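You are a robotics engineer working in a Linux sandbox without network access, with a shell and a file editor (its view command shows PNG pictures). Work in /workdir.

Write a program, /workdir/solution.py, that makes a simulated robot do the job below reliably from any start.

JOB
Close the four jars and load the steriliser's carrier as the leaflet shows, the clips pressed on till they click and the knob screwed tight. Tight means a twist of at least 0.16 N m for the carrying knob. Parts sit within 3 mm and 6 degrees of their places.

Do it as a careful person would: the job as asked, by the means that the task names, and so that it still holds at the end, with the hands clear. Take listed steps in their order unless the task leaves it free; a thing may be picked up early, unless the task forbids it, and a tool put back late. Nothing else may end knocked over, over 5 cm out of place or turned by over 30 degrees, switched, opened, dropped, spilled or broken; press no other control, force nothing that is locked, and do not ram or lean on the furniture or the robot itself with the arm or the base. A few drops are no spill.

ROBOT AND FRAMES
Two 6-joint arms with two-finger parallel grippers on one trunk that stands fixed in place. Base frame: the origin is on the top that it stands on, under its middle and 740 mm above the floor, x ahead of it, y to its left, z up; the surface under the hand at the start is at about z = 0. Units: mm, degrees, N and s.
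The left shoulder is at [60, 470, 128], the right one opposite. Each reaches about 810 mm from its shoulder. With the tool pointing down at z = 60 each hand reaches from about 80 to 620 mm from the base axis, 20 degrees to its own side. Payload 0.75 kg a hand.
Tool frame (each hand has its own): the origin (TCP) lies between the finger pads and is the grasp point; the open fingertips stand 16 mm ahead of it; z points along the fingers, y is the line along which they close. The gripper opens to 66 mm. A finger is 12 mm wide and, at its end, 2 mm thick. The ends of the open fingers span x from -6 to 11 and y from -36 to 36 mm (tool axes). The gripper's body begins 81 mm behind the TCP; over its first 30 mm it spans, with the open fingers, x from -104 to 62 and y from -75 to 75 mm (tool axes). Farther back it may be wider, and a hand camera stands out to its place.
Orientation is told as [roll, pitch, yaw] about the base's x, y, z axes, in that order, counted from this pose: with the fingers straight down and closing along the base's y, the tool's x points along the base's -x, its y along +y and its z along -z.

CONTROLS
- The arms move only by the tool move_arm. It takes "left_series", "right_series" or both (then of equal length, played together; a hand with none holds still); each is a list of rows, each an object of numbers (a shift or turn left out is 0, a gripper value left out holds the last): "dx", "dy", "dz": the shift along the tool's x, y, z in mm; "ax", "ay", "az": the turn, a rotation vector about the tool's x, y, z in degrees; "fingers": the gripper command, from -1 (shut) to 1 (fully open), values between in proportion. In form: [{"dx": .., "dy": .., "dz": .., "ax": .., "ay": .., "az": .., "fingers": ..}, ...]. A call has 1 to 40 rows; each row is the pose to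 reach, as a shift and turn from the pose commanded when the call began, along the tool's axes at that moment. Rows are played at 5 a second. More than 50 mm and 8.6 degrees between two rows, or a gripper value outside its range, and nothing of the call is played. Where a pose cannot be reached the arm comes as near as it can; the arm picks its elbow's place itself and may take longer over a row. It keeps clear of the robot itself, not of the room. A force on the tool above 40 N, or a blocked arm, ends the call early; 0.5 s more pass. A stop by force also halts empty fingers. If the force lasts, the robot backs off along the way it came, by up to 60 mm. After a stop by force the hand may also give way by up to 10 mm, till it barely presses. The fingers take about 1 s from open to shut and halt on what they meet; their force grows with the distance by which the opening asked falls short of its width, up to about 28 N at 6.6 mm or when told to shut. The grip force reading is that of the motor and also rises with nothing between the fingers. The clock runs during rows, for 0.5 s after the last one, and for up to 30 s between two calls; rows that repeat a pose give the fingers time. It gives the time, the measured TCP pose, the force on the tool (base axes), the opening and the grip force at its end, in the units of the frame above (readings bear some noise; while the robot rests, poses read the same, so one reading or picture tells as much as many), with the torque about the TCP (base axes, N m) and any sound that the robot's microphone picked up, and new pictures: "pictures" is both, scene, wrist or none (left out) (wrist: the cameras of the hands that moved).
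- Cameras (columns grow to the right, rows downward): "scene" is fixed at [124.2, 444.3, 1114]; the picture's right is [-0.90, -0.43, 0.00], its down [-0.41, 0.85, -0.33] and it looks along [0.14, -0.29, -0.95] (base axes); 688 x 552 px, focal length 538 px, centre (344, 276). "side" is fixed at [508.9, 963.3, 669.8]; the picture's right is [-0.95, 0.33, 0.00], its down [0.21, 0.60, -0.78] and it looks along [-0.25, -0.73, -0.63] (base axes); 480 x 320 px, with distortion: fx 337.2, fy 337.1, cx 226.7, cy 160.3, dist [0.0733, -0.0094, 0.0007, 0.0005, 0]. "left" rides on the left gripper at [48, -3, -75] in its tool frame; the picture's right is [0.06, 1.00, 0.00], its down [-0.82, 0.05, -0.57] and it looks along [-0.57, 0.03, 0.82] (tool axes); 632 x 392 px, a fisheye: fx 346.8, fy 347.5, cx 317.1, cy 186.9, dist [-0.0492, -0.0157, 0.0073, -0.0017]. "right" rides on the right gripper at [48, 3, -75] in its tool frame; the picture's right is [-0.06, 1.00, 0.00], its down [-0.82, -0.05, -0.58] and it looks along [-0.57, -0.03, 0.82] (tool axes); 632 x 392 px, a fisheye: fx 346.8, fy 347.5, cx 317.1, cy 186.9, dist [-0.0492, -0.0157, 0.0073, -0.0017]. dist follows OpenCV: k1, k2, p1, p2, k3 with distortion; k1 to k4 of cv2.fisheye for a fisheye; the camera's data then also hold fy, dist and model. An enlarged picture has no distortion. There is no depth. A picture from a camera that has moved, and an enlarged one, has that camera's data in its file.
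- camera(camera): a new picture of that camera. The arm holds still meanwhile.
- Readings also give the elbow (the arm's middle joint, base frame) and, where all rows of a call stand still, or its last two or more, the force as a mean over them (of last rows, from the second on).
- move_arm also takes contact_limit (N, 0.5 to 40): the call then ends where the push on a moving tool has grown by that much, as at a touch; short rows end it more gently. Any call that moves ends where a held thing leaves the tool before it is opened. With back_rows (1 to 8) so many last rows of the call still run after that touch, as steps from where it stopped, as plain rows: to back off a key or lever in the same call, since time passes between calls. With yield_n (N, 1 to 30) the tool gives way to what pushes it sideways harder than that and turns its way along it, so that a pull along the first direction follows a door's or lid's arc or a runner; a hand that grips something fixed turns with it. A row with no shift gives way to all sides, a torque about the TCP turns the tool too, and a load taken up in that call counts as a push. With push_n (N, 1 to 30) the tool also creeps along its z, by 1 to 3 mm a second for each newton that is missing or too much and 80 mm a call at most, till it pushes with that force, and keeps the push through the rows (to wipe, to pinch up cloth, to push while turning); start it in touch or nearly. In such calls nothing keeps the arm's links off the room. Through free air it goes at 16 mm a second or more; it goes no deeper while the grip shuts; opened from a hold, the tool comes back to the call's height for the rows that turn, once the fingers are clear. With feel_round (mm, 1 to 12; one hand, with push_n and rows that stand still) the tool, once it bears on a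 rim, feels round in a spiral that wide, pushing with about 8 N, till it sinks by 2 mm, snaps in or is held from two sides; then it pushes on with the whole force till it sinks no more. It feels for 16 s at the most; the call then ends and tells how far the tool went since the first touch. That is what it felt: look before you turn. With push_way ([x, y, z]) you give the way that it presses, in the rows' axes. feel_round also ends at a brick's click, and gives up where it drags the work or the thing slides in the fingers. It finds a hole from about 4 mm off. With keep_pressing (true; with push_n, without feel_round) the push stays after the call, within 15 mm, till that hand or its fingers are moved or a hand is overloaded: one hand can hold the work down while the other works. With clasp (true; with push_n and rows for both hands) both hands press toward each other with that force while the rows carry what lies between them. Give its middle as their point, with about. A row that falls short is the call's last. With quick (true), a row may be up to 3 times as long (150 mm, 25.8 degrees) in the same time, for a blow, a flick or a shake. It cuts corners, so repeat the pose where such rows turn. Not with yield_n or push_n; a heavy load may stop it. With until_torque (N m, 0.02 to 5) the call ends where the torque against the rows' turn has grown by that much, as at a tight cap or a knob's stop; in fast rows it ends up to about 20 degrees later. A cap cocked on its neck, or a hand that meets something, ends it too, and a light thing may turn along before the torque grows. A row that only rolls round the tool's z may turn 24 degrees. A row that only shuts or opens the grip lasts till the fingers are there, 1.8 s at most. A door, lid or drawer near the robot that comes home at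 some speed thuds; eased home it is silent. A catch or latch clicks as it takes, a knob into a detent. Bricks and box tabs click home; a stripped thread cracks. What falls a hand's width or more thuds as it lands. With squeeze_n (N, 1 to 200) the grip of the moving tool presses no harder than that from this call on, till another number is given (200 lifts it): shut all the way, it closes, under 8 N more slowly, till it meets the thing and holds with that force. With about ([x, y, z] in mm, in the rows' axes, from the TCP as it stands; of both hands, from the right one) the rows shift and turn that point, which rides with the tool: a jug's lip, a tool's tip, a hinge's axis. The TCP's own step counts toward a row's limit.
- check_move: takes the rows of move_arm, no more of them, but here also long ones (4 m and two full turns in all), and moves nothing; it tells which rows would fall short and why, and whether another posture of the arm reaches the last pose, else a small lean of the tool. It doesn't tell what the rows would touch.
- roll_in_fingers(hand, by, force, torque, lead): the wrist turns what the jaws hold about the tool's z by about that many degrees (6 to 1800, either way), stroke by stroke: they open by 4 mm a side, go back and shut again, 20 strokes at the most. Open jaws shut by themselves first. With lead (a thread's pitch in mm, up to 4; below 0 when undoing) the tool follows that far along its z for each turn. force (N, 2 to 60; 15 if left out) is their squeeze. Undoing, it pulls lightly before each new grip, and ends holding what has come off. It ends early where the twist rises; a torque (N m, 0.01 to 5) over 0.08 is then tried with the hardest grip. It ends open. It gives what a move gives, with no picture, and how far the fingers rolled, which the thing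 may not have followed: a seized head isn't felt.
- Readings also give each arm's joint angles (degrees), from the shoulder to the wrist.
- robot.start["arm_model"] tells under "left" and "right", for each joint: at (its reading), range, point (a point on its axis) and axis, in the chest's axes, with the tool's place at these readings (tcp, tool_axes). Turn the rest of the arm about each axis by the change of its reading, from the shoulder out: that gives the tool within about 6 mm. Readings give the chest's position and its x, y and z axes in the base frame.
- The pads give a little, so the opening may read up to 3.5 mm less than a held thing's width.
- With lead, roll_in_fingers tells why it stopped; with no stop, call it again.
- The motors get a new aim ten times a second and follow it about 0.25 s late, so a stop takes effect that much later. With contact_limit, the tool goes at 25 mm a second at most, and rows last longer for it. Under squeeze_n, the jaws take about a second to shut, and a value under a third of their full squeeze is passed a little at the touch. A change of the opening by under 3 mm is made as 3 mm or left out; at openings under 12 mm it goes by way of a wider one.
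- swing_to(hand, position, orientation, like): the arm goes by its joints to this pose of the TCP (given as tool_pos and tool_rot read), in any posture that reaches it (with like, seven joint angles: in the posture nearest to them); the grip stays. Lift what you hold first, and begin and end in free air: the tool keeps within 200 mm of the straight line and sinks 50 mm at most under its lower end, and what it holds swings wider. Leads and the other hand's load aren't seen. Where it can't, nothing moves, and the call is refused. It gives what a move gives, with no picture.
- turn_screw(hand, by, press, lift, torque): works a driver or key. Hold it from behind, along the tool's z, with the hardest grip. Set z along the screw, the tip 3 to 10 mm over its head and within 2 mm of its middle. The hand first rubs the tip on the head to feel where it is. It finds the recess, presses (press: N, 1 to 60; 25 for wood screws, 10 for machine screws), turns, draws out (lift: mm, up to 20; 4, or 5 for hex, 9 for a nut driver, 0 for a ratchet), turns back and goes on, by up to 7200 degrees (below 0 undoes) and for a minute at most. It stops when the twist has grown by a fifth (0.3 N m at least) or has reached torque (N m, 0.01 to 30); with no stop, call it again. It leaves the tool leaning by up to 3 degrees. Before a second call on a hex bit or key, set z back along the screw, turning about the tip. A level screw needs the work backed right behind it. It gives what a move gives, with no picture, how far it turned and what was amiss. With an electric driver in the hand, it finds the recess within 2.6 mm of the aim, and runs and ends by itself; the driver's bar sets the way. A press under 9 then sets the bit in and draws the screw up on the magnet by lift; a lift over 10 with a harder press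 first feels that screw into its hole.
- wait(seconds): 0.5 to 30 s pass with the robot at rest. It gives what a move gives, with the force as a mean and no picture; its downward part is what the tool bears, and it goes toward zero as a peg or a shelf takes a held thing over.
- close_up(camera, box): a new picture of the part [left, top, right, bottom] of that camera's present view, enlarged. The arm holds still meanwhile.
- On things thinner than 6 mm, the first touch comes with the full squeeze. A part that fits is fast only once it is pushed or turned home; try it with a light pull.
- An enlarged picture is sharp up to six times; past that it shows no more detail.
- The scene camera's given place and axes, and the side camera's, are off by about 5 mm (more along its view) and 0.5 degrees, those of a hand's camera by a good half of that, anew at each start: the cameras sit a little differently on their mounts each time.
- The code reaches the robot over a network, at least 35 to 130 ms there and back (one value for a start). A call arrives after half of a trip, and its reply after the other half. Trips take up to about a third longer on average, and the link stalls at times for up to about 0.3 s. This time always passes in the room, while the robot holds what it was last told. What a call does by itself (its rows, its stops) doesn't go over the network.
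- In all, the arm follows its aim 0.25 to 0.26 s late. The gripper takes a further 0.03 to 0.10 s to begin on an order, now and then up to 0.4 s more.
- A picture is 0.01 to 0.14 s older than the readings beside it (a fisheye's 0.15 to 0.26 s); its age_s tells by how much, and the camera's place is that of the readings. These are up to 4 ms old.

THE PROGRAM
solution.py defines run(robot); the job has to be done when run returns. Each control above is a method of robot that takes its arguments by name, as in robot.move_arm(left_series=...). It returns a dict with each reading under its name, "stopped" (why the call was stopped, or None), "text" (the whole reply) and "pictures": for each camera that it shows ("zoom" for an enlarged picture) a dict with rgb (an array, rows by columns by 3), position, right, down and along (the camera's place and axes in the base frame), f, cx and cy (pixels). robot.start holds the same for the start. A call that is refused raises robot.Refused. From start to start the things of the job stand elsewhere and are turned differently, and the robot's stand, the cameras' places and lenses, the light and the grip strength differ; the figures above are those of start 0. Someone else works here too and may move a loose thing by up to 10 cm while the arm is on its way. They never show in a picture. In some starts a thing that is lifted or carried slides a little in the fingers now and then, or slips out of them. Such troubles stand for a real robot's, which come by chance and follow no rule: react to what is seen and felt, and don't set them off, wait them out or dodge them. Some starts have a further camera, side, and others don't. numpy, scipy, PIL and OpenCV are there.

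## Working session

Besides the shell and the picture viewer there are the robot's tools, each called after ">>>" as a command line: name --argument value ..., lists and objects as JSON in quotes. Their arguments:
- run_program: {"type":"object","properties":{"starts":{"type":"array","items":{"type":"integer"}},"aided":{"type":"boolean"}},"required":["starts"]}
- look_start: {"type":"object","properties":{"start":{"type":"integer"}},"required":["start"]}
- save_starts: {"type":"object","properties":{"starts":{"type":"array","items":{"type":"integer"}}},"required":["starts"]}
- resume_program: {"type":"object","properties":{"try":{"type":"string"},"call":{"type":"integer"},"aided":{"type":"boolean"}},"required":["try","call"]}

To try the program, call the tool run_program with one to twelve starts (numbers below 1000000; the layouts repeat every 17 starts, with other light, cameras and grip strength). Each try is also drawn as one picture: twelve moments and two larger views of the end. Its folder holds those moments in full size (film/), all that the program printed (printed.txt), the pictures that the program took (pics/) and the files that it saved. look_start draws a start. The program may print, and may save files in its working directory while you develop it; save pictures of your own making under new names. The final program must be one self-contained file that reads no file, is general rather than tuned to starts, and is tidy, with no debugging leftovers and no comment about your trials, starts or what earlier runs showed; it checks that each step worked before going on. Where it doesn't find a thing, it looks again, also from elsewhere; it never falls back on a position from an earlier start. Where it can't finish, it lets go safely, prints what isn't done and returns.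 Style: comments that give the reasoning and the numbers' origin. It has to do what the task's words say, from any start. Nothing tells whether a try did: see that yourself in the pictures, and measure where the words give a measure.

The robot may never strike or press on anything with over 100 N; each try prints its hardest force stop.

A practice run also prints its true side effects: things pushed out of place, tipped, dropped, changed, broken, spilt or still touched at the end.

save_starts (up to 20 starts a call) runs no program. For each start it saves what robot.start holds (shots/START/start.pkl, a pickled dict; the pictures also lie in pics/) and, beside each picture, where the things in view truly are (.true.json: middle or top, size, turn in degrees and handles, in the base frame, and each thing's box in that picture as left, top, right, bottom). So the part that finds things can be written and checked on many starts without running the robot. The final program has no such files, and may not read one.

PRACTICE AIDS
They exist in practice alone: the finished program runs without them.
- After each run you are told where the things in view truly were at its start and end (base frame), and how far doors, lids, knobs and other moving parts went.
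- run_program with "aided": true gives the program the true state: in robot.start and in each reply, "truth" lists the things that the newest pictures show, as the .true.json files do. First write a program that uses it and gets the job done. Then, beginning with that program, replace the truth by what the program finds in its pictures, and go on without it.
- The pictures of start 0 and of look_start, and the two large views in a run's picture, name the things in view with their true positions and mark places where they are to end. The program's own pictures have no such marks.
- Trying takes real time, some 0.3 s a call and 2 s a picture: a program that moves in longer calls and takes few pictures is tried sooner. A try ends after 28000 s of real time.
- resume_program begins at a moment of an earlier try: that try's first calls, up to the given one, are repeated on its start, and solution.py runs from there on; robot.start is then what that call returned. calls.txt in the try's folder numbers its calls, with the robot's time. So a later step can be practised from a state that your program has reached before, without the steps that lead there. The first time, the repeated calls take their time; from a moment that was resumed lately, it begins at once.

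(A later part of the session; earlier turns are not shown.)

```bash
cd /workdir && cat src/j_hands.py
```

```text
# ---------------------------------------------------------------------------------------------
# Taking things and putting them down
# ---------------------------------------------------------------------------------------------

def vantage(arm, tool, points, balls, blocks, pillars, mask, rolls):
    """The posture in free air, close to this tool pose, from which the camera best sees the points.

    mask is the camera's view with the fingers, and what they hold, marked as hidden.
    """
    aside, back, up, inward, roll = grid([0, 12, 25, 40, 60, 80, 130], [0, 30, 55], [0, 15, 35, 60, 90, 120],
                                         [0, 35], rolls).T
    home = unit((SHOULDERS[arm.side] - tool)[:2, 3])
    tools = shift(*np.outer(home, inward), up) @ tool @ turn("z", roll) @ shift(aside, 0, -back)
    postures = arm.solve(tools)
    gaps = arm_clearance(arm, postures, balls, blocks, 14)
    able = arm.allows(postures) & (gaps > 4)
    if not able.any():
        raise Trouble(f"the {arm.side} hand has no room to look")
    cameras, points = arm.camera(postures[able]), points[::len(points) // 60 + 1]
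    seen = (mask.shows(mask.at(np.eye(4)).pixels(apply(inverse(cameras), points)), 12)
            & [unobstructed(points, camera[:3, 3], pillars) for camera in cameras]).mean(1)
    # A grazing view tells little about the distance.
    grazing = np.maximum(0.55 - unit(cameras[:, :3, 3] - points.mean(0))[:, 2], 0)
    costs = length(tools[:, :3, 3] - tool[:3, 3]) / 450 + np.abs(roll) / 900 + (14 - gaps) / 25
    return postures[able][np.argmax(seen - grazing - costs[able])]


class Load:
    """A thing in a hand. held is its pose in the tool frame, width the opening that it left."""

    PIVOT = TIP - [0, 0, 6]     # the middle of what the pads touch
    # How far the held pose may be off (mm and degrees along the tool's axes). The closing fingers
    # centre a thing and square it to their pads; later it moves little, unless it slides.
    NEW, KNOWN, SLID = [0.6, 2, 0.6, 0.7, 0.9, 3], [0.4, 0.3, 0.4, 0.4, 1, 0.5], [4, 2, 4, 3, 6, 4]

    def __init__(self, arm, thing, grip, held):
        self.arm, self.thing, self.grip, self.held, self.width = arm, thing, grip, held, arm.opening
        self.handling = HANDLING[thing.kind]
        self.taken_at, self.taken_from = arm.tool(), thing.pose

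    @property
    def pose(self):
        return self.arm.tool() @ self.held

    @property
    def raised(self):
        """The tool's pose with the thing lifted clear of where it was taken."""
        return shift(0, 0, self.handling.lift) @ self.taken_at

    def balls(self):
        points = apply(self.held, self.thing.kind.points[::4])
        return np.vstack([hand_balls(self.width), np.column_stack([points, np.full(len(points), 2)])])

    def masked(self, view):
        """The view without the held thing; a seal hides only what lies behind its ring."""
        if self.thing.kind is SEAL:
            for part in turn("z", np.arange(0, 360, 20)):
                view.hide(apply(self.pose @ part, grid([21.5, 29.5], [-5, 5], [0, 4])), 2)
            view.hide(apply(self.pose, grid([26, 40], [-6, 6], [0, 4])), 2)
        else:
            view.hide(apply(self.pose, self.thing.kind.points), 4)
        return view

    def fit(self, shape, view, doubt, reach, spins=()):
        """The held pose that best fits a view given in the tool frame."""
        swings = [turn(axis, times * size) for axis, size in zip("yz", doubt[4:]) for times in (0, -1, 1, -2, 2)]
        guesses = [*(shift(*self.PIVOT) @ np.array(swings) @ shift(*-self.PIVOT) @ self.held),
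                   *(self.held @ turn("z", spin) for spin in spins)]
        modes = np.column_stack([about(self.PIVOT, self.held, doubt),
                                 gap(self.held @ turn("z", max(spins, default=0) / 2), self.held)])
        return locate(shape, view, guesses, modes, reach, 1, np.eye(3)[:, [0, 2, 1]], centred=True)

    def check(self, usual=KNOWN):
        """See in a picture of the hand whether the thing has slid along the pads or swung on them.

        Much of it is hidden by the fingers, and a free fit would wander along the line of sight.
        So it is held to the usual doubt, unless a slide clearly fits better.
        """
        arm, self.thing.pose = self.arm, self.pose
        view = arm.picture(self.thing.points, 40)
        shape = self.thing.shape_from(view.eye)
        view = view.at(inverse(arm.tool()) @ view.pose)
        # A seal that slides between the pads spins about its own middle.
        spins = (-5, 5, -10, 10, -15, 15) if self.thing.kind is SEAL else ()
        held, slid = self.fit(shape, view, usual, usual[1] + 1), self.fit(shape, view, self.SLID, 10, spins)
        # Where little of it shows, some slide always fits a bit better.
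        telling = min(held.seen, slid.seen) > 0.4 or held.score < self.handling.sure
        fit = slid if telling and slid.score > held.score + 0.06 else held
        slide = to_six(shift(*-self.PIVOT) @ fit.pose @ self.grip.pose @ shift(*self.PIVOT))
        log('in hand',self.thing.kind.name,gap(fit.pose,self.held),'score %.2f %.2f seen %.2f'%(held.score,slid.score,fit.seen),'open',arm.opening,'slide',slide,'WIDE %s'%'!' if fit is slid else '');show(view,shape,fit.pose)  # DEV
        if fit.score < self.handling.sure or abs(arm.opening - self.width) > 4:
            raise Trouble(f"the {self.thing.kind.name} is not held as it should be")
        self.held = fit.pose
        # Beyond this the fingers would be in the way at the seat; so it gets a new grip if it can.
        if self.handling.rests and (length(slide[[0, 2]]) > 8 or length(slide[3:5]) > 11):
            raise Trouble(f"the {self.thing.kind.name} hangs askew")


class Hands(Bench):
    """Moves one thing at a time, and measures it with the hand camera at every step."""

    def __init__(self, robot):
        super().__init__(robot)
        self.load = None

    def pillars(self, thing):
        """What may stand between a camera and the thing that it looks at."""
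        return [(*other.pose[:2, 3], 27, other.points[:, 2].max()) for other in self.all(*JARS, LID)
                if lean(other.pose) < 10 and length((other.pose - thing.pose)[:2, 3]) > 20]

    def masked(self, view, thing):
        """The view without the load, and without the clips that lie higher than the thing."""
        for clip in self.all(CLIP):
            if clip.middle[2] > thing.middle[2] + 5 and not (self.load and self.load.thing is clip):
                view.hide(clip.points, 4)
        return self.load.masked(view) if self.load else view

    def fit(self, arm, thing, spread, settled=False):
        """Fit the thing within spread mm of where it is thought to be, in a new picture.

        The height of a settled thing is known, which counts where only a part of it is in sight.
        """
        view = arm.picture(thing.points, 30 + 2 * spread)
        view = self.masked(view, thing)
        shape, pillars = thing.shape_from(view.eye), self.pillars(thing)
        yaws = [0] if lean(thing.pose) < 10 and thing.kind not in (SEAL, CLIP, CARRIER) else [0, -spread / 2, spread / 2]
        guesses = [nudge(thing.pose, [0, 0, z, 0, 0, yaw]) for z in ([0] if settled else [0, -2, 2]) for yaw in yaws]
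        pivot = apply(thing.pose, [shape.edges[:, POINT].mean(0)])[0]
        doubt = [spread, spread, 0.8, 0.5, 0.5, 4] if settled else [3, 3, 2, 1.5, 1.5, 4]
        fit = locate(shape, view, guesses, about(pivot, thing.pose, doubt), spread, max(0.7, spread / 10),
                     pillars=pillars, centred=settled)
        if thing.kind is SEAL and fit.score > SEAL.enough[2]:
            turned = with_tab(view, fit.pose)
            if turned is not fit.pose:
                log('TAB',gap(turned,fit.pose))  # DEV
                fit = locate(shape, view, turned @ turn("z", [0, -3, 3]), about(pivot, turned, doubt), 1, 0.7, pillars=pillars)
        log('measure',thing.kind.name,'moved',gap(fit.pose,thing.pose),'score %.2f seen %.2f'%(fit.score,fit.seen));show(view,shape,fit.pose,pillars)  # DEV
        return fit

    def measure(self, arm, thing, spread, settled=False):
        """The thing's pose. Where it isn't clearly found at once, it is looked for farther round."""
        fit = self.fit(arm, thing, spread, settled)
        if fit.seen < 0.1:      # hidden, which is no sign that it has gone
            return thing.pose
        if fit.score < thing.kind.enough[2] + 0.1:
            wider = self.fit(arm, thing, 2 * spread + 4, settled)
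            fit = wider if wider.seen > 0.1 and wider.score > fit.score + 0.03 else fit
        if fit.score < thing.kind.enough[2]:
            raise Lost(thing)
        return fit.pose

    def bulk(self, arm):
        if self.load and self.load.arm is arm:
            return self.load.balls(), self.blocks(self.load.thing)
        return super().bulk(arm)

    def go_by_joints(self, arm, posture, pace=40):
        """Glass and rubber hang by the pads' friction alone, so a load is carried more slowly."""
        super().go_by_joints(arm, posture, 28 if self.load else pace)

    def stow(self, arm):
        """A load is not swung out over the floor; it waits over the place that it came from."""
        if self.load and self.load.arm is arm:
            self.go_to(arm, self.load.raised)
        else:
            super().stow(arm)

    def step_back(self, arm, opening):
        """Draw an empty hand back if it is close to something, or would be with this opening."""
        swept = np.vstack([hand_balls(width) for width in np.linspace(arm.opening, opening, 4)])
        if clearance(carried(arm.tool(), swept), [part for thing in self.things for part in thing.blocks()]) < 2:
            log('STEP BACK')  # DEV
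            arm.go(arm.line(arm.tool() @ BACK_OFF), pace=10)

    def set_opening(self, arm, opening):
        """Make an empty hand ready, without catching hold of anything on the way."""
        self.step_back(arm, opening)
        arm.set_fingers(opening)
        if arm.opening > opening + 3.5:
            self.open_up(arm, FULL_OPENING)
            raise Trouble(f"something is between the {arm.side} hand's fingers")

    def look_at(self, arm, thing, tool, spread, settled=False):
        """Measure a thing from close to this tool pose."""
        mask = arm.without_fingers(arm.lens, arm.opening)
        points = apply(thing.pose, thing.shape_from((tool @ arm.mount)[:3, 3] + 60 * UP).edges[:, POINT])
        if thing.kind is CARRIER:   # only the part that the load is to go into matters
            points = points[length((points - (tool @ self.load.held)[:3, 3])[:, :2]) < 40]
        balls, blocks = self.bulk(arm)
        if self.load:
            mask, rolls = self.load.masked(mask), [0]
        else:   # an empty hand may roll its camera round to a better side, but is not to straddle anything
            balls, rolls = np.vstack([balls, hand_balls(0)]), [0, 90, -90, 180]
        self.go_by_joints(arm, vantage(arm, tool, points, balls, blocks, self.pillars(thing), mask, rolls))
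        return self.measure(arm, thing, spread, settled)

    def take(self, arm, thing, grip, blocks):
        """Measure the thing, and close the fingers on it."""
        self.use(arm)
        self.set_opening(arm, grip.opening)
        thing.pose, skew = best_turn(arm, thing, grip, thing.pose, blocks, picking=True)
        thing.pose = self.look_at(arm, thing, grip.swivelled(thing.pose, skew) @ grip.pose, 14)
        tool = grip.swivelled(thing.pose, skew) @ grip.pose
        joints = arm.solve(np.array([tool, tool @ BACK_OFF]))
        if (np.any((joints < JOINT_LOW - 4) | (joints > JOINT_HIGH + 4))
                or arm_clearance(arm, joints, behind_tips(hand_balls(grip.opening)), blocks).min() < -3):
            raise Trouble(f"the {thing.kind.name} lies otherwise than was planned for")
        self.go_to(arm, tool @ BACK_OFF)
        arm.settle(tool @ shift(0, 0, -22), TIP, -tool[:3, 2], 1.5)
        # Someone may have moved it since, so one last look before the fingers go down round it.
        fit = self.fit(arm, thing, 3, settled=True)
        if fit.seen > 0.3 and fit.score < 0.7 * thing.kind.enough[2]:
            raise Lost(thing)
        try:
            self.close_in(arm, tool)
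        except Trouble:
            self.open_up(arm, grip.opening)
            raise
        arm.set_fingers(0)
        log('gripped',arm.opening,arm.reply[arm.side+'_finger_force'],'skew',skew)  # DEV
        # The pads give by up to 3.5 mm, and a rubber wall by some more.
        if not max(1, grip.width - 6) < arm.opening < grip.width + 6:
            self.open_up(arm, grip.opening)
            raise Trouble(f"the {thing.kind.name} was missed")
        # The fingers have centred it and squared it to their pads; only the miss along the pads remains.
        miss = to_six(inverse(arm.tool()) @ tool) * [1, 0, 1, 0, 1, 0]
        self.load = Load(arm, thing, grip, to_pose(miss) @ inverse(grip.pose))

    def raise_load(self, blocks):
        load = self.load
        if load.thing.kind in JARS and gravity_load(load.arm.joints)[1] > MOST_LOAD:
            self.draw_in(blocks)
        self.lift(load.raised)
        load.check(Load.NEW)    # only now does it hang by the grip, and show if it tips

    @staticmethod
    def close_in(arm, tool):
        """Bring the open fingers round a thing in one go if they can, since rocking may push it away."""
        for short in (8, 0):
            arm.advance(tool @ shift(0, 0, -short), catch_up=True)
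            log('  in',short,arm.miss(tool @ shift(0, 0, -short), TIP))  # DEV
            arm.check_free(tool @ shift(0, 0, -short), TIP, 6)
        if length(arm.miss(tool, TIP)) > 1.6:
            arm.settle(tool, TIP, -tool[:3, 2], 1.3)

    def draw_in(self, blocks):
        """Slide the load over the table toward the shoulder, till that has the strength to lift it."""
        load, arm = self.load, self.load.arm
        aside, way, yaw = grid(np.arange(-60, 61, 15), [30, 50, 70, 90, 110], [0, -10, 10, -20, 20]).T
        home = np.radians(bearing((SHOULDERS[arm.side] - load.pose)[:2, 3]) + aside)
        steps = np.column_stack([way * np.cos(home), way * np.sin(home), 0 * way, 0 * way, 0 * way, yaw])
        tools = nudge(shift(0, 0, 4) @ arm.tool(), np.linspace(0.1, 1, 10)[:, None, None] * steps)
        gaps = arm_clearance(arm, arm.solve(shift(0, 0, 10) @ tools), load.balls(), blocks).min(0)
        costs = (posture_cost(arm, tools).max(0) + way / 400 + np.exp(-gaps.clip(0) / 4)
                 + np.maximum(gravity_load(arm.solve(tools[-1]))[:, 1] - MOST_LOAD + 0.5, 0))
        best = np.argmin(np.where(gaps > 1, costs, np.inf))
        log('DRAW',steps[best],costs[best],gaps[best],gravity_load(arm.joints)[1],gravity_load(arm.solve(tools[-1,best]))[1])  # DEV
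        if gaps[best] > 1 and np.isfinite(costs[best]):
            try:
                arm.go(arm.solve(tools[:, best]), pace=10)
            finally:
                # Should it have to be put back, then here.
                sunk = shift(0, 0, load.taken_at[2, 3] - arm.tool()[2, 3])
                load.taken_at, load.taken_from = sunk @ arm.tool(), sunk @ load.pose
            log('  drawn',arm.miss(tools[-1,best],TIP),arm.reply[arm.side+'_wrist_force'])  # DEV

    def lift(self, tool):
        """At a stretch the joints' friction may swallow most of a lift, so what is missing is made up."""
        arm = self.load.arm
        for _ in range(4):
            arm.go(arm.line(tool), pace=10)
            log('  lift',arm.miss(tool,TIP))  # DEV
            if arm.miss(tool, TIP)[2] > -5:
                break

    def carry(self, place, blocks, hosts=()):
        """Bring the load to just above its place. Tells the tool's pose for it at the place.

        Of the hosts that the load is to sit on, the first that shows is measured from nearly the
        same posture, so that what errors the arm has left cancel out.
        """
        load, arm = self.load, self.load.arm
        self.use(arm)
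        lift = shift(0, 0, load.handling.lift)
        place, _ = best_turn(arm, load.thing, load.grip, place, blocks)
        for host in hosts:
            try:
                pose = self.look_at(arm, host, lift @ place @ inverse(load.held), 3, settled=True)
            except Lost:
                if host is hosts[-1]:
                    raise
                continue
            place = shift(*apply(pose @ inverse(host.pose), [place[:3, 3]])[0] - place[:3, 3]) @ place
            host.pose[:2, 3] = pose[:2, 3]
            break
        self.go_to(arm, lift @ place @ inverse(load.held))
        load.check()
        return place @ inverse(load.held)

    def lower(self, tool, mouth, to=-1.5):
        """Lower the load through the mouth of its place; tells how far above the place it stopped."""
        arm, foot = self.load.arm, self.load.held[:3, 3]
        arm.settle(shift(0, 0, mouth + 3) @ tool, foot, UP, (0.6, 0.6, 2.0))
        for height in np.linspace(mouth + 3, to, int((mouth + 3 - to) / 10) + 2)[1:]:
            stopped = arm.advance(shift(0, 0, height) @ tool)
            log('  down',round(height,1),arm.miss(tool, foot),arm.reply[arm.side+'_wrist_force'],arm.reply['stopped'],arm.reply.get('heard'))  # DEV
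            if stopped:
                raise Trouble(f"the {arm.side} arm was stopped: {stopped}")
            # The arm gives by about 1 mm for each newton, so lagging by 7 mm means a light touch.
            if arm.miss(tool, foot)[2] > height + 7:
                break
        return arm.miss(tool, foot)[2]

    @staticmethod
    def open_up(arm, opening):
        arm.set_fingers(opening)
        arm.go(arm.line(arm.tool() @ BACK_OFF), pace=10)

    def let_go(self, pose=None):
        """Open the hand and draw it back. The load comes to lie in this pose, if that is known."""
        load, self.load = self.load, None
        load.thing.pose = load.pose if pose is None else pose
        self.open_up(load.arm, load.grip.opening)

    def put_down(self, place, blocks):
        """Set the load on the table or the rack, and let go only once it has come down."""
        for _ in range(3):
            tool = self.carry(place, blocks)
            if self.lower(tool, 0) < 5:
                return self.let_go(tool @ self.load.held)
            self.lift(shift(0, 0, 10) @ self.load.arm.tool())
        raise Trouble(f"the {self.load.thing.kind.name} does not come down")

    def confirm_load(self):
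        """After a trouble, find out whether the hand still holds its load."""
        load = self.load
        load.arm.set_fingers(0)
        if load.arm.opening < max(1, load.width - 4):
            self.load, load.thing.pose = None, load.pose
            raise Lost(load.thing)
        load.width = load.arm.opening

    def put_back(self):
        """Free the hand where it took its load: however that hangs, there is room for both."""
        load = self.load
        self.go_to(load.arm, load.raised)
        load.arm.follow(load.arm.line(load.taken_at), pace=5, learn=False, contact_limit=20)
        self.let_go(load.taken_from)

    def set_down(self):
        """As a last resort, lower the load straight down till something bears it."""
        arm = self.load.arm
        drop = apply(self.load.pose, self.load.thing.kind.points)[:, 2].min() + 3
        arm.follow(arm.line(shift(0, 0, -drop) @ arm.tool()), pace=5, learn=False, contact_limit=8)
        self.let_go()

    def reach_over(self, arm, tools, opening, blocks, costs=0):
        """Choose the handiest of these tool poses, and bring the hand to just above it."""
        costs = stance_cost(arm, tools, [opening], 18, blocks) + costs
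        if not np.isfinite(costs.min()):
            raise Trouble(f"the {arm.side} hand has no room")
        self.set_opening(arm, opening)
        self.go_to(arm, shift(0, 0, 18) @ tools[costs.argmin()])
        return tools[costs.argmin()]
```

```bash
cd /workdir && cat src/k_job.py
```

```text
# ---------------------------------------------------------------------------------------------
# The job
# ---------------------------------------------------------------------------------------------

# The knob drops 3.5 mm over its stud before the thread begins; it sinks by 1.25 mm a turn.
THREAD, PITCH = 8.5, 1.25
TIGHT = 0.42    # N m as read: twice what is asked, with the wrist's friction on top


class Seat:
    """A place for one thing, given in the carrier's frame. In a stack it is centred on the seat below."""

    def __init__(self, kind, local, below=None):
        self.kind, self.local, self.below, self.thing = kind, local, below, None

    @property
    def stack(self):
        return [self.below.thing, *self.below.stack] if self.below else []

    def pose(self, carrier):
        pose = carrier.pose @ self.local
        if self.below and self.below.thing:
            pose[:2, 3] = self.below.thing.pose[:2, 3]
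        return pose

    def miss(self, thing, carrier):
        """A thing's shift from this seat along the seat's axes, and its turn about the upright."""
        local = inverse(self.pose(carrier)) @ thing.pose
        return local[:3, 3], wrap(bearing(local[:3, 0]), 360 / len(HANDLING[self.kind].turns))


def leaflet_steps():
    """The leaflet's steps in their order, each a list of seats that may be filled in any order.

    Its view from above, with the tube at the top, gives each jar's ring and each seal's tab, and
    has all clips lie crosswise.
    """
    stacks = []
    for jar, ring, tab in zip(JARS, (135, 45, 225, 315), (135, 45, 45, 135)):
        foot, stack = turn("z", ring) @ shift(RING_RADIUS, 0, SEAT_LEVEL) @ turn("z", -ring), [None]
        for kind, height, yaw in ((jar, 0, 0), (SEAL, 77, tab), (LID, 74.1, 0), (CLIP, 91.1, 0)):
            stack.append(Seat(kind, foot @ shift(0, 0, height) @ turn("z", yaw), stack[-1]))
        stacks.append(stack[1:])
    return [*map(list, zip(*stacks)), [Seat(KNOB, shift(0, 0, WASHER_TOP))], [Seat(THERMOMETER, shift(0, TUBE_Y, SEAT_LEVEL))]]


def askew(tools, direction):
    """A cost for fingers that do not close along this direction."""
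    return 2 * np.sin(np.radians(bearing(tools[:, :3, 1]) - bearing(direction))) ** 2


def all_round(pose, make, *arguments):
    """The tool poses that make() gives for each tilt, at each turn about the pose's z axis."""
    height, *rest = arguments
    return ((pose @ turn("z", ROUND))[:, None] @ np.array([make(height, tilt, *rest) for tilt in TILTS])).reshape(-1, 4, 4)


class Job(Hands):
    SPARE_TRIES = 10    # for each thing

    def __init__(self, robot):
        super().__init__(robot)
        self.steps = leaflet_steps()
        self.failures = []      # (thing, arm, grip) of the moves that went wrong
        self.move = None
        self.handy = set()      # things that need not be brought out before their turn
        self.tight = False

    @property
    def seated(self):
        return [seat.thing for step in self.steps for seat in step if seat.thing]

    def loose(self, kind):
        return [thing for thing in self.all(kind) if thing not in self.seated]

    # ----- one thing

    def choose(self, seats):
        """The next thing and its seat: as few things as possible should have to change hands."""
        things = list(dict.fromkeys(thing for seat in seats for thing in self.loose(seat.kind)))
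        handling = HANDLING[seats[0].kind]
        places = np.array([seat.pose(self.carrier) for seat in seats])
        at_things = grip_costs(self.arms, handling, np.array([thing.pose for thing in things]))
        costs = np.minimum(at_things[:, None] + 1.5 * grip_costs(self.arms, handling, places), 4).min(3)
        for (i, thing), (j, seat) in itertools.product(enumerate(things), enumerate(seats)):
            costs[i, j] += 1e3 * (thing.kind is not seat.kind) + 2 * sum(failed is thing for failed, *_ in self.failures)
            # One that lies askew on a seat has to be seen to before another is put there.
            costs[i, j] -= 100 * (length((thing.pose - places[j])[:2, 3]) < 35)
        pairs = zip(*optimize.linear_sum_assignment(costs.min(2)))
        i, j = min(pairs, key=lambda pair: np.min(costs[pair] + [arm in self.parked for arm in self.arms]))
        return things[i], seats[j]

    def fetch(self, thing, seat, coming=()):
        """Get the thing into a grip that can seat it, by way of the table where it needs another.

        With blocks that are yet to come, it is only brought to a place where it can wait.
        """
        for _ in range(6):
            under = [other for other in self.seated if length((other.pose - thing.pose)[:2, 3]) < 20]
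            here, there = self.blocks(thing, *under), self.blocks(thing, *seat.stack)
            self.move = thing, None, None
            arm, grip, stop = plan(self.arms, thing, seat.pose(self.carrier), here, there,
                                   [failure[1:] for failure in self.failures], coming)
            self.move = thing, arm, grip
            arm.heard = ""
            self.take(arm, thing, grip, here)
            if thing.kind is CLIP and under and self.snaps_on():
                return self.let_go(seat.pose(self.carrier))
            self.raise_load(here)
            if stop is None:
                return
            self.put_down(stop, [*here, *coming])
            if coming:
                return
        raise Trouble(f"the {thing.kind.name} does not get to its place")

    def snaps_on(self):
        """A clip that is to be set straight may snap on as it is gripped, and would carry its jar off."""
        load, arm = self.load, self.load.arm
        self.lift(shift(0, 0, 10) @ load.taken_at)
        if "snap" in arm.heard:
            arm.go(arm.line(load.taken_at), pace=5)
        return "snap" in arm.heard

    def bring_out(self, seat):
        """Move the things of this seat's kind that the closed jars would hem in, while a hand gets at them."""
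        # The jars have 2 mm of play, and what only the scene camera has seen is known to about 4 mm.
        coming = [part + [0, 0, 0, 0, 0, 6, 4] for upper in itertools.chain(*self.steps[:4])
                  for part in Thing(upper.kind, upper.pose(self.carrier)).blocks()]
        for thing in self.loose(seat.kind):
            if thing not in self.handy:
                now, later = (grip_costs(self.arms, HANDLING[seat.kind], thing.pose[None], blocks, picking=True).min()
                              for blocks in (self.blocks(thing), self.blocks(thing, *self.all(*JARS)) + coming))
                if later > now + 0.5 and len(self.failures) < 3:
                    log('BRING OUT',thing.kind.name,thing.middle,now,later)  # DEV
                    self.fetch(thing, seat, coming)
                if np.isfinite(min(now, later)):    # else a loose jar may be in the way, which will go
                    self.handy.add(thing)

    def put_in(self, seat):
        """Lower the load into its seat. Where it lands on the rim, it is lifted and aimed anew."""
        load = self.load
        hosts = [thing for thing in seat.stack if thing.kind is not LID] or [self.carrier]     # glass hardly shows
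        load.arm.heard = ""
        for _ in range(3):
            tool = self.carry(seat.pose(self.carrier), self.blocks(load.thing, *seat.stack), hosts)
            self.cur=(tool,seat);snap(self)  # DEV
            mouth = load.handling.mouth
            if seat.kind is KNOB:
                if self.lower(tool, mouth, THREAD - 4) < mouth + 2 and self.start_thread(tool):
                    return tool
            elif self.lower(tool, mouth, load.grip.drop or -1.5) < max(0.6 * mouth, load.grip.drop + 4.5):
                return tool
            load.arm.go(load.arm.line(shift(0, 0, load.handling.lift) @ tool), pace=10)
        raise Trouble(f"the {seat.kind.name} does not go in")

    def fill(self, thing, seat):
        if not self.load:
            self.fetch(thing, seat)
        if self.load:
            self.mount(thing, seat)
        seat.thing = thing
        log('PLACED',thing.kind.name,*seat.miss(thing,self.carrier),lean(thing.pose),'t',max(a.reply['t'] for a in self.arms));truth(thing.kind.name,thing.middle);snap(self)  # DEV

    def mount(self, thing, seat):
        """Put the held thing into its seat, see that it sits true, and press it home if it needs that."""
        arm = self.load.arm
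        tool = self.put_in(seat)
        self.let_go()
        if seat.kind is KNOB:
            thing.pose = shift(0, 0, THREAD) @ seat.pose(self.carrier)
        elif seat.kind is CLIP and "snap" in arm.heard:
            thing.pose = seat.pose(self.carrier)    # a soft one snaps on while it is lowered
        else:
            drop = max(seat.miss(thing, self.carrier)[0][2] - 3, 0)     # what was let go above its seat has fallen in
            thing.pose = shift(0, 0, -drop) @ thing.pose
            thing.pose = self.look_at(arm, thing, tool, 5)
            offset, yaw = seat.miss(thing, self.carrier)
            log('LET GO',thing.kind.name,*seat.miss(thing,self.carrier),lean(thing.pose));truth(thing.kind.name,thing.middle)  # DEV
            # A seal or a clip stands high, and may lean, until it is pressed; the tube has some play.
            high, leaning = (7, 9) if seat.kind in (SEAL, CLIP, THERMOMETER) else (4.5, 3.5)
            if length(offset[:2]) > 4.5 or abs(offset[2]) > high or lean(thing.pose) > leaning or abs(yaw) > 20:
                raise Trouble(f"the {thing.kind.name} sits askew")
        if seat.kind is SEAL:
            self.press_seal(arm, thing, seat, tool)
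        if seat.kind is CLIP and "snap" not in arm.heard:
            self.press_clip(arm, thing, seat, tool)

    # ----- seals and clips

    def press(self, arm, thing, seat, top, opening, direction, forces):
        """Press with the fingertips on the thing's top, harder step by step, or till it snaps."""
        flat = shift(*thing.pose[:2, 3], seat.pose(self.carrier)[2, 3]) @ turn("z", bearing(direction))
        tools = all_round(flat, touch, top)
        tool = self.reach_over(arm, tools, opening, self.blocks(thing, *seat.stack), askew(tools, direction))
        arm.settle(shift(0, 0, 8) @ tool, TIP, UP, (0.8, 0.8, 2))
        arm.advance(shift(0, 0, -2) @ tool)
        for force in forces:
            log('  press',arm.miss(tool,TIP),arm.reply[arm.side+'_wrist_force'],arm.reply['stopped'],arm.reply.get('heard'))  # DEV
            if arm.stopped or "snap" in arm.heard:
                break
            arm.bear_down(force)
        log('  press',arm.miss(tool,TIP),arm.reply[arm.side+'_wrist_force'],arm.reply['stopped'],arm.reply.get('heard'))  # DEV
        arm.go(arm.line(shift(0, 0, 20) @ tool), pace=10)

    def square_seal(self, arm, seal, seat):
        """Pinch seal and flange together. That centres the seal, and the jar is turned with its tab."""
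        axis = shift(*seal.pose[:2, 3] / 2 + seat.below.thing.pose[:2, 3] / 2, SEAT_LEVEL)
        tools = all_round(axis, pinch, 74.5, 2)
        on_tab = askew(tools, seal.pose[:3, 0]) < 0.4       # within 27 degrees of it
        tool = self.reach_over(arm, tools, FULL_OPENING, self.blocks(seal, *seat.stack),
                               np.where(on_tab, np.inf, askew(tools, seal.pose[:3, 2])))
        arm.settle(tool, TIP, UP, (1.2, 1.2, 1.3))
        arm.set_fingers(0)
        _, yaw = seat.miss(seal, self.carrier)
        arm.advance(axis @ turn("z", -yaw) @ inverse(axis) @ tool)
        seal.pose = axis @ turn("z", -yaw) @ inverse(axis) @ seal.pose
        self.open_up(arm, FULL_OPENING)

    def press_seal(self, arm, seal, seat, tool):
        """A seal rests on the lip's chamfer until it is pushed down on both sides, with some 10 N."""
        for done in range(4):
            if lean(seal.pose) > 2.2 or abs(seat.miss(seal, self.carrier)[1]) > 2.5:
                self.square_seal(arm, seal, seat)
                seal.pose = self.look_at(arm, seal, tool, 4)
            self.press(arm, seal, seat, 4, 50, seal.pose[:3, 2], [9, 9])
            seal.pose = self.look_at(arm, seal, tool, 4)
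            log('PRESSED',*seat.miss(seal,self.carrier),lean(seal.pose));truth('seal',seal.middle)  # DEV
            if lean(seal.pose) < 1.3 + 0.4 * done and abs(seat.miss(seal, self.carrier)[1]) < 2.5 + 0.5 * done:
                return
        raise Trouble("the seal does not lie flat")

    def press_clip(self, arm, clip, seat, tool):
        """Press till it snaps. That centres it, but only from close by, and it cannot be turned afterwards."""
        seal = seat.stack[1]
        for _ in range(3):
            # The jar has 2 mm of play in its ring, and the clip may have pushed it.
            fit = self.fit(arm, seal, 3, settled=True)
            if fit.score > 0.5 and fit.seen > 0.25:
                seat.below.thing.pose[:2, 3] = seal.pose[:2, 3] = fit.pose[:2, 3]
            offset, yaw = seat.miss(clip, self.carrier)
            log('CLIP',offset,yaw,lean(clip.pose))  # DEV
            if abs(offset[1]) > 2 or abs(yaw) > 3:
                raise Trouble("the clip sits askew")
            # The robot ends a push at 40 N.
            self.press(arm, clip, seat, 10.4, 0, clip.pose[:3, 1], [4] * 10)
            if "snap" in arm.heard:
                clip.pose = seat.pose(self.carrier)
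                return
            arm.set_fingers(50)
            clip.pose = self.look_at(arm, clip, tool, 5)
        raise Trouble("the clip does not snap on")

    # ----- the knob

    @staticmethod
    def stroke(arm, tool):
        """The readings between which the wrist rolls the knob.

        A leaning tool tips its pads as it rolls, and is rolled only as far as keeps that under 11 degrees.
        """
        tilt = 180 - lean(tool)
        if tilt < 11:
            return -150, 150
        half = np.degrees(np.arcsin(np.sin(np.radians(11)) / np.sin(np.radians(tilt))))
        return np.clip(arm.solve(tool)[5] + [-half, half], -160, 160)

    @staticmethod
    def twist(arm):
        """The torque on the wrist's last joint. Its friction makes up about 0.05 N m of it."""
        return abs(arm.read_pose(arm.reply)[:3, 2] @ arm.reply[arm.side + "_wrist_torque"])

    def spin(self, arm, last, twists):
        """Roll the knob on to this reading of the wrist; tells whether it has met resistance.

        With 14 N the pads slip at about 0.3 N m, which spares the thread when the knob seats. But
        slipping pads creep off the knob, so the roll is slow, and ends at any rise over the twists so far.
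        """
        arm.set_fingers(0, 14)
        for part in np.diff(np.linspace(arm.aim[5], last, int((last - arm.aim[5]) / 100) + 2)):
            stopped = arm.roll(part, 8, until_torque=0.15)
            log('  roll',arm.joints[5].round(1),round(self.twist(arm),2),arm.tool()[:3,3],arm.reply[arm.side+'_wrist_force'],stopped,arm.reply.get('heard'))  # DEV
            if stopped or self.twist(arm) > np.median(twists) + 0.08:
                return True
            twists.append(self.twist(arm))
        return False

    def wring(self, arm):
        """Tighten with the full grip. The soft wrist gives 0.16 N m a degree, so single degrees dose it."""
        arm.set_fingers(0)
        twists = []
        while len(twists) < 14 and max(twists, default=0) < TIGHT:
            stopped = arm.roll(1, 2)
            log('  tighten',arm.joints[5].round(1),round(self.twist(arm),2),stopped,arm.reply.get('heard'))  # DEV
            if stopped:
                raise Trouble(f"the {arm.side} arm was stopped: {stopped}")
            twists.append(self.twist(arm))
        # Where the pads slip short of that, a steady 0.3 N m still leaves 0.16 beyond the most friction.
        return twists[-1] >= TIGHT or np.mean(twists[-6:]) > 0.3

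    def start_thread(self, tool):
        """Give the knob a first turn, and try with a pull of some 5 N whether the thread has taken."""
        arm = self.load.arm
        arm.roll(min(120, self.stroke(arm, tool)[1] - arm.aim[5]), 12, until_torque=0.25)
        before = arm.tool()
        arm.follow(arm.line(shift(0, 0, 8) @ before), pace=4, learn=False)
        log('PULL',arm.tool()[2,3]-before[2,3],arm.reply[arm.side+'_wrist_force'],arm.opening)  # DEV
        return arm.tool()[2, 3] - before[2, 3] < 4

    def tighten_knob(self):
        """Screw the knob down stroke by stroke, with the hand following it."""
        seat, handling = self.steps[4][0], HANDLING[KNOB]
        knob, place, blocks = seat.thing, seat.pose(self.carrier), self.blocks(seat.thing)
        costs = grip_costs(self.arms, handling, place[None], blocks)[0] + [2 * grip.cost for grip in handling.grips]
        best = np.unravel_index(costs.argmin(), costs.shape)
        arm, grip = self.arms[best[0]], handling.grips[best[1]]
        self.use(arm)
        self.set_opening(arm, FULL_OPENING)
        tool = best_turn(arm, knob, grip, place, blocks)[0] @ grip.pose
        with contextlib.suppress(Lost):     # it cannot leave its post, which tells its place well enough
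            knob.pose[:2, 3] = self.look_at(arm, knob, tool, 4, settled=True)[:2, 3]
        tool = shift(*(knob.pose - place)[:2, 3]) @ tool
        first, last = self.stroke(arm, tool)
        log('KNOB',arm.side,180-lean(tool),first,last,(knob.pose-place)[:3,3])  # DEV
        felt, twists = False, [0.14]    # the most friction that the wrist shows
        for done in range(int(3 * THREAD / PITCH * 360 / (last - first))):
            # Tipped pads may bind, so resistance is tried with a fresh grip in the middle of a stroke.
            roll = (first + last) / 2 if felt else first
            posture = np.append(arm.solve(shift(0, 0, knob.pose[2, 3] - WASHER_TOP) @ tool)[:5], roll)
            if not done:
                self.go_to(arm, arm.tool(posture) @ BACK_OFF)
            arm.go([posture], pace=40 if done else 10)
            arm.settle(arm.tool(posture), [0, 0, 0], UP, (0.8, 0.8, 2))
            tight = felt and self.wring(arm)
            felt = not felt and self.spin(arm, last, twists)
            knob.pose[2, 3] = max(WASHER_TOP, knob.pose[2, 3] - PITCH * (arm.joints[5] - roll) / 360)
            arm.set_fingers(FULL_OPENING)
            if tight:
                break
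        self.open_up(arm, FULL_OPENING)
        log('TIGHT',tight,done,knob.pose[:3,3],'t',arm.reply['t'])  # DEV
        with contextlib.suppress(Lost):     # unseen, its height goes by the turns
            knob.pose = self.look_at(arm, knob, tool, 4)
        log('TIGHT',knob.pose[:3,3])  # DEV
        if not tight or knob.pose[2, 3] > WASHER_TOP + 3.5:
            raise Trouble("the knob does not come tight on its washer")
        self.tight = True
        snap(self)  # DEV

    # ----- the whole job

    def attempt(self, action, tries):
        """Do something, and after each trouble put things in order and try again."""
        trouble = None
        for _ in range(tries):
            try:
                self.recover(trouble)
                return action()
            except Trouble as new:
                print("Trouble:", new)
                log('TROUBLE',new,_tb.format_exc().splitlines()[-6:-1:2]);snap(self)  # DEV
                trouble = new
                if self.move:
                    self.failures.append(self.move)
                    self.move = None
        raise trouble

    def recover(self, trouble):
        """Free the hand, and find what has been lost."""
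        if self.load:
            self.confirm_load()
            # The thermometer's stand has less play than its tube, so the thermometer is kept in hand.
            if self.load.handling.rests:
                self.put_back()
        elif trouble:
            for arm in set(self.arms) - self.parked:
                self.step_back(arm, 0)
        if not isinstance(trouble, Lost):
            return
        lost = trouble.thing
        self.lost.append(lost)
        if lost in (self.carrier, *self.seated):
            # The carrier may have been pushed. Only what is missed three times is taken to have left it.
            if self.follow_carrier() or lost is self.carrier or self.lost.count(lost) < 3:
                return
            for seat in itertools.chain(*self.steps):
                if lost in (seat.thing, *seat.stack):
                    seat.thing = None
        self.things.remove(lost)
        self.find(lost.kind, lost)

    def follow_carrier(self):
        """Find the carrier, and tell whether it has been pushed; what stands in it has gone along."""
        self.clear_view()
        pose = self.carrier.pose
        for spread, step, yaws in ((120, 4, np.arange(-40, 41, 4)), (4, 0.8, [0, -2, 2])):
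            view = self.close_up(apply(pose, CARRIER.points * (1 + spread / 107)))
            fit = locate(CARRIER_SHAPE, view, pose @ turn("z", yaws), [8, 8, 1, 0.2, 0.2, 5], spread, step)
            pose = levelled(fit.pose)
        log('carrier now',gap(pose,self.carrier.pose),fit.score)  # DEV
        if fit.score < 0.4:
            raise Lost(self.carrier)
        move = pose @ inverse(self.carrier.pose)
        for thing in (self.carrier, *self.seated):
            thing.pose = move @ thing.pose
        return length(gap(pose, inverse(move) @ pose)) > 4

    def advance(self):
        """Do the next thing in the first step of the leaflet that is not complete."""
        if self.steps[4][0].thing and not self.tight:
            return self.tighten_knob()
        seats, *later = filter(None, ([seat for seat in step if seat.thing is None] for step in self.steps))
        for step in later[:-1]:     # the thermometer, which comes last, can only wait in its stand
            self.bring_out(step[0])
        if not any(self.loose(seat.kind) for seat in seats):
            self.find(seats[0].kind)
            if not self.loose(seats[0].kind):
                raise Hopeless(f"no {seats[0].kind.name} is to be found")
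        self.fill(*self.choose(seats))
        self.move, self.failures = None, []

    def work(self):
        while self.undone():
            self.attempt(self.advance, self.SPARE_TRIES)

    def withdraw(self):
        """Set down what a hand still holds, and fold both arms away."""
        for action in (self.confirm_load, self.put_back, self.set_down):
            if self.load:
                try_to(action)
        for arm in self.arms:
            try_to(self.park, arm)

    def undone(self):
        names = [seat.kind.name for step in self.steps for seat in step if seat.thing is None]
        return ([f"{name} not in place ({names.count(name)})" for name in dict.fromkeys(names)]
                + ["knob not tight"] * (not self.tight))


def try_to(action, *arguments):
    try:
        action(*arguments)
    except (Trouble, Hopeless) as trouble:
        print("Gave up:", trouble)


def run(robot):
    job = Job(robot)
    try_to(lambda: (job.attempt(job.set_up, 3), job.work()))
    job.withdraw()
    if job.undone():
        print("Not done:", "; ".join(job.undone()))
    else:
        print("The jars are closed and the carrier is loaded.")
```

```bash
cd /workdir && cat /tmp/t1.py; echo ------; cat /tmp/t2.py; echo ------; cat /tmp/t3.py; echo -----; cat dev/lib.py; echo ----; cat dev/rec.py; echo; cat dev/sub.py; ls runs | tail -30; nproc; free -g
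```

```text
exec(open('/workdir/dev/lib.py').read())
import re
n=0
for run in sorted(glob.glob('/workdir/runs/038_*')):
    run=run.split('/')[-1]
    L={}
    for l in open(f'/workdir/runs/{run}/out.txt'):
        m=re.match(r'\[(\d+)\] measure seal .*score (\S+) seen (\S+)',l)
        if m: L[int(m[1])]=(float(m[2]),float(m[3]))
    for call,v,pose,pil in views(run):
        if call in L and L[call][0]>0.48:
            t=with_tab(v,pose);n+=1
            if t is not pose: print(run,call,L[call],gap(t,pose)[5].round())
print(n)
------
exec(open('/workdir/dev/lib.py').read())
st,calls,S=load('runs/'+sys.argv[1]);side=sys.argv[2];name=sys.argv[3]
for i in range(int(sys.argv[4])-1,int(sys.argv[5])):
    n,k,r=calls[i]
    if not isinstance(r,dict) or side+'_tool_pos' not in r: continue
    j=[t for t in r.get('truth') or [] if name in t['name']]
    print(i+1,n,r[side+'_tool_pos'],r[side+'_tool_rot'],r[side+'_grip_width'],[(t['centre'],t['tilt'],t['foot_top_z']) for t in j][:1])
------
exec(open('/workdir/dev/lib.py').read())
import re
NEWS = Shape(
    lathe((0, 0, UNSEEN), (7, 0, OUTLINE), (7, 52, OUTLINE), (7, 53, UNSEEN), step=8),
    lathe((0, 55.8, UNSEEN), (7.25, 55.8, OUTLINE), (7.25, 160, OUTLINE), (7.25, 161, UNSEEN), step=6),
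    lathe((0, 170.8, UNSEEN), (8.5, 170.8, OUTLINE), (8.5, 183.3, OUTLINE), (7.9, 184, OUTLINE), (0, 184, UNSEEN), step=0.8))
ims=[]
L=object.__new__(Load)
for run in sorted(glob.glob('/workdir/runs/03[89]_*')):
    run=run.split('/')[-1]
    G={};k=0
    for l in open(f'/workdir/runs/{run}/out.txt'):
        m=re.match(r'\[(\d+)\] in hand thermometer \[([^\]]*)\] score (\S+) (\S+)',l)
        if m: G[int(m[1])]=(np.array(m[2].split(),float),m[3],m[4],k%2);k+=1
    if not G: continue
    for call,v,pose,pil in views(run,min(G)):
        if call in G:
            g,a,b,second=G[call]
            held=nudge(pose,-g);L.held=held
            u=Load.KNOWN if second else Load.NEW
            h,s=L.fit(NEWS,v,u,u[1]+1),L.fit(NEWS,v,Load.SLID,10)
            print(run[4:],call,'old',g[[0,2,4]],a,b,'new',gap(h.pose,held)[[0,2,4]],'%.2f'%h.score,gap(s.pose,held)[[0,2,4]],'%.2f seen %.2f'%(s.score,s.seen))
            f=s if s.score>h.score+.06 else h
            if min(h.score,float(a))<.72:
                e,c,fr=NEWS.outline(v,f.pose);im=dots(v,apply(f.pose,e[fr,:3]),col=(0,255,255),r=1.5);cv2.putText(im,f'{run[9:]} {call}',(5,30),0,1,(255,255,0),2);ims.append(im)
sheet(ims[:15],'/tmp/m.png',5,320)
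-----
import pickle,glob,sys,time,os
from PIL import Image
exec(''.join(open(f).read() for f in sorted(glob.glob('/workdir/src/[a-z]_*.py'))))
np.set_printoptions(suppress=True,precision=2,linewidth=220)
def load(d): return pickle.load(open(d+'/rec.pkl','rb'))
def rpy(p,r):
    T=shift(*p);T[:3,:3]=Rotation.from_euler('xyz',r,degrees=True).as_matrix();return T@FINGERS_DOWN
def dots(view,P,im=None,sc=1,col=(255,0,0),r=1):
    if im is None: im=cv2.resize(view.rgb,None,fx=sc,fy=sc,interpolation=cv2.INTER_CUBIC)
    sc=im.shape[1]/view.rgb.shape[1]
    for u in view.pixels(P):
        if np.all(np.abs(u)<5000): cv2.circle(im,(int((u[0]+.5)*sc*8-4),int((u[1]+.5)*sc*8-4)),int(8*r),col,-1,cv2.LINE_AA,3)
    return im
def sheet(ims,f,cols,w=None):
    if w: ims=[cv2.resize(i,(w,int(i.shape[0]*w/i.shape[1])),interpolation=cv2.INTER_AREA) for i in ims]
    H=max(i.shape[0] for i in ims);W=max(i.shape[1] for i in ims);o=np.zeros((H*((len(ims)-1)//cols+1),W*cols,3),np.uint8)
    for k,i in enumerate(ims): o[k//cols*H:k//cols*H+i.shape[0],k%cols*W:k%cols*W+i.shape[1]]=i if i.ndim==3 else i[...,None]
    Image.fromarray(o).save(f)
def stitched(S):
    v=View(S['scene']);big=np.zeros((552*3,688*3,3),np.uint8);c=v.centre*3
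    for t in S['tiles']:
        w=View(t);k=3*v.focal[0]/w.focal[0];x,y=np.rint((c-k*w.centre)/3).astype(int).clip(0)
        g=v.rgb[y:y+184,x:x+229].mean()/w.rgb.mean()
        cv2.warpAffine(np.clip(w.rgb*g,0,255).astype(np.uint8),np.array([[k,0,c[0]-k*w.centre[0]],[0,k,c[1]-k*w.centre[1]]]),big.shape[1::-1],big,cv2.INTER_LINEAR,cv2.BORDER_TRANSPARENT)
    return View(dict(S['scene'],rgb=big,f=v.focal[0]*3,cx=c[0],cy=c[1]))
def log(*a): print(*a)
SAVE={}
def views(run,lo=0,hi=1e9):
    out=[]
    def each():
        if not os.path.exists(f'/workdir/runs/{run}/views.pkl'): yield from load('/workdir/runs/'+run)[2]['views'];return
        with open(f'/workdir/runs/{run}/views.pkl','rb') as f:
            while f.peek(1): yield pickle.load(f)
    for call,d,pose,pil in each():
        if not lo<=call<=hi: continue
        v=object.__new__(View);v.__dict__.update(d);v.rgb=cv2.imdecode(d['rgb'],1);v.layers={}
        v.hidden=np.unpackbits(d['hidden'])[:v.rgb.shape[0]*v.rgb.shape[1]].reshape(v.rgb.shape[:2])>0
        out.append((call,v,pose,pil))
    return out
import json
def pic(f):
    d=json.load(open(f+'.json'));d['rgb']=np.array(Image.open(f+'.png').convert('RGB'));return d
def loadsnap(f):
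    class U(pickle.Unpickler):
        def persistent_load(s,p): return None if p[0]=='robot' else globals()[p[1]] if p[0]=='class' else (lambda k:HANDLING[k] if p[0]=='handling' else k)(next(k for k in KINDS if k.name==p[1]))
    job=U(open(f,'rb')).load()
    for v in [job.scene]+[a.lens for a in job.arms]: v.layers={}
    return job
def show(*a,**k): pass
def unpack(d):
    v=object.__new__(View);v.__dict__.update(d);v.rgb=cv2.imdecode(d['rgb'],1);v.layers={}
    v.hidden=np.unpackbits(d['hidden'])[:v.rgb.shape[0]*v.rgb.shape[1]].reshape(v.rgb.shape[:2])>0
    return v
----


# ---- development harness (not part of the solution)
import pickle as _pk, time as _tm, traceback as _tb
np.set_printoptions(suppress=True,precision=2,linewidth=220)
def _strip(r):
    if not isinstance(r,dict): return r
    r=dict(r)
    if r.get('pictures'): r['pictures']={k:{a:b for a,b in v.items() if a!='rgb'} for k,v in r['pictures'].items()}
    return r
class _Rec:
    def __init__(s,robot):
        s._r=robot;s.start=robot.start;s.Refused=robot.Refused;s.calls=[];s.truth=robot.start.get('truth')
    def __getattr__(s,name):
        f=getattr(s._r,name)
        def g(**k):
            try: r=f(**k)
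            except s.Refused as e:
                s.calls.append((name,k,('refused',str(e))));log('REFUSED',name,str(e)[:300]);raise
            s.calls.append((name,k,_strip(r)))
            if r.get('truth'): s.truth=r['truth']
            if r.get('t',0)>3600 or _tm.process_time()>1400: raise RuntimeError('dev cap')
            return r
        return g
_out=None;_rec=None;_t0=_tm.time();SAVE={}
def log(*a):
    global _out
    if _out is None: _out=open('out.txt','w')
    print(f'[{len(_rec.calls)+_base if _rec else 0}]',*a,file=_out,flush=True)
def show(view,shape,pose,pillars=(),tag=''):
    im=view.rgb.copy();e,c,fr=shape.outline(view,pose,pillars)
    for u,f in zip(view.pixels(apply(pose,e[:,:3])),fr):
        if np.all(np.abs(u)<5000): cv2.circle(im,(int(u[0]*8),int(u[1]*8)),10 if f else 6,(255,0,255) if f else (0,255,255),-1,cv2.LINE_AA,3)
    cv2.putText(im,f'{len(_rec.calls)+_base} {tag}',(5,30),0,1,(255,255,0),2)
    global _n;_n+=1
    cv2.imwrite(f'v{len(_rec.calls)+_base:04d}_{_n:03d}.jpg',im[...,::-1])
    with open('views.pkl','ab') as f: _pk.dump((len(_rec.calls)+_base,pack(view),pose,pillars),f)
def pack(view): return dict(view.__dict__,layers={},rgb=cv2.imencode('.png',view.rgb)[1],hidden=np.packbits(view.hidden))
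_n=0;_base=0
def snap(job):
    K={id(k):k.name for k in KINDS};T={id(t):i for i,t in enumerate(job.things)}
    class P(_pk.Pickler):
        def persistent_id(s,o):
            if isinstance(o,Kind): return ('kind',o.name)
            if isinstance(o,_Rec): return ('robot',)
            if isinstance(o,Handling): return ('handling',next(k.name for k in HANDLING if HANDLING[k] is o))
            if isinstance(o,type) and o.__name__ in globals() and globals()[o.__name__] is o: return ('class',o.__name__)
        def reducer_override(s,o):
            if type(o).__name__ in('Arm','View','Thing','Lead','Job','Hands','Seat','Grip','Load'): return (object.__new__,(type(o),),{k:v for k,v in o.__dict__.items() if k!='layers'})
            return NotImplemented
    with open(f's{len(_rec.calls)+_base:04d}.snap','wb') as f: P(f).dump(job)
def restore(run,call):
    global _base;_base=call
    class U(_pk.Unpickler):
        def persistent_load(s,p): return _rec if p[0]=='robot' else globals()[p[1]] if p[0]=='class' else (lambda k:HANDLING[k] if p[0]=='handling' else k)(next(k for k in KINDS if k.name==p[1]))
    job=U(open(f'/workdir/runs/{run}/s{call:04d}.snap','rb')).load()
    for v in [job.scene]+[a.lens for a in job.arms]: v.layers={}
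    return job
def truth(name,near):
    ts=[t for t in (_rec.truth or []) if name.split()[-1] in t['name']]
    if ts: t=min(ts,key=lambda t:length(np.array(t['centre'])-near));log('   truth',t['name'],t['centre'],t['yaw'],t['tilt'],t['foot_top_z'])
_run=run
def run(robot):
    global _rec
    _rec=_Rec(robot)
    try: _run(_rec)
    except Exception:
        log(_tb.format_exc());print(_tb.format_exc()[-400:])
    finally:
        log('real time',round(_tm.time()-_t0),'cpu',round(_tm.process_time()),'peak',__import__('resource').getrusage(0).ru_maxrss//1024)
        _pk.dump((_strip(robot.start),_rec.calls,SAVE),open('rec.pkl','wb'))
_fresh=_run
def _run(robot):
    if robot.start['t']<1: return _fresh(robot)
    import glob
    for run_,call in RESUME:
        b=restore(run_,call)
        if abs(max(a.reply['t'] for a in b.arms)-robot.start['t'])<12: break
    else: raise RuntimeError('no snap %s'%robot.start['t'])
    for a in b.arms: a.__dict__.setdefault('stopped',None)
    b.__dict__.setdefault('handy',set())
    b.move=None
    if 'resumed' in globals(): return resumed(b)
    try_to(b.work);b.withdraw();print(b.undone())

def sub(f,a,b,n=1):
    f='/workdir/src/'+f
    s=open(f).read();assert s.count(a)>=1,(f,a);open(f,'w').write(s.replace(a,b) if n==0 else s.replace(a,b,n))
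def cut(f,a,b,new):
    f='/workdir/src/'+f
    s=open(f).read();i=s.index(a);j=s.index(b,i) if b else len(s);open(f,'w').write(s[:i]+new+s[j:])
037_start229
037_start230
037_start231
037_start232
037_start234
037_start235
038_start223
038_start232
038_start235
038_start236
038_start237
038_start238
038_start239
038_start240
038_start241
038_start242
038_start243
038_start244
039_start245
039_start246
039_start247
039_start248
039_start249
039_start250
039_start251
039_start252
039_start253
039_start255
039_start257
039_start260
2
               total        used        free      shared  buff/cache   available
Mem:               3           0           1           0           1           3
Swap:              0           0           0
```

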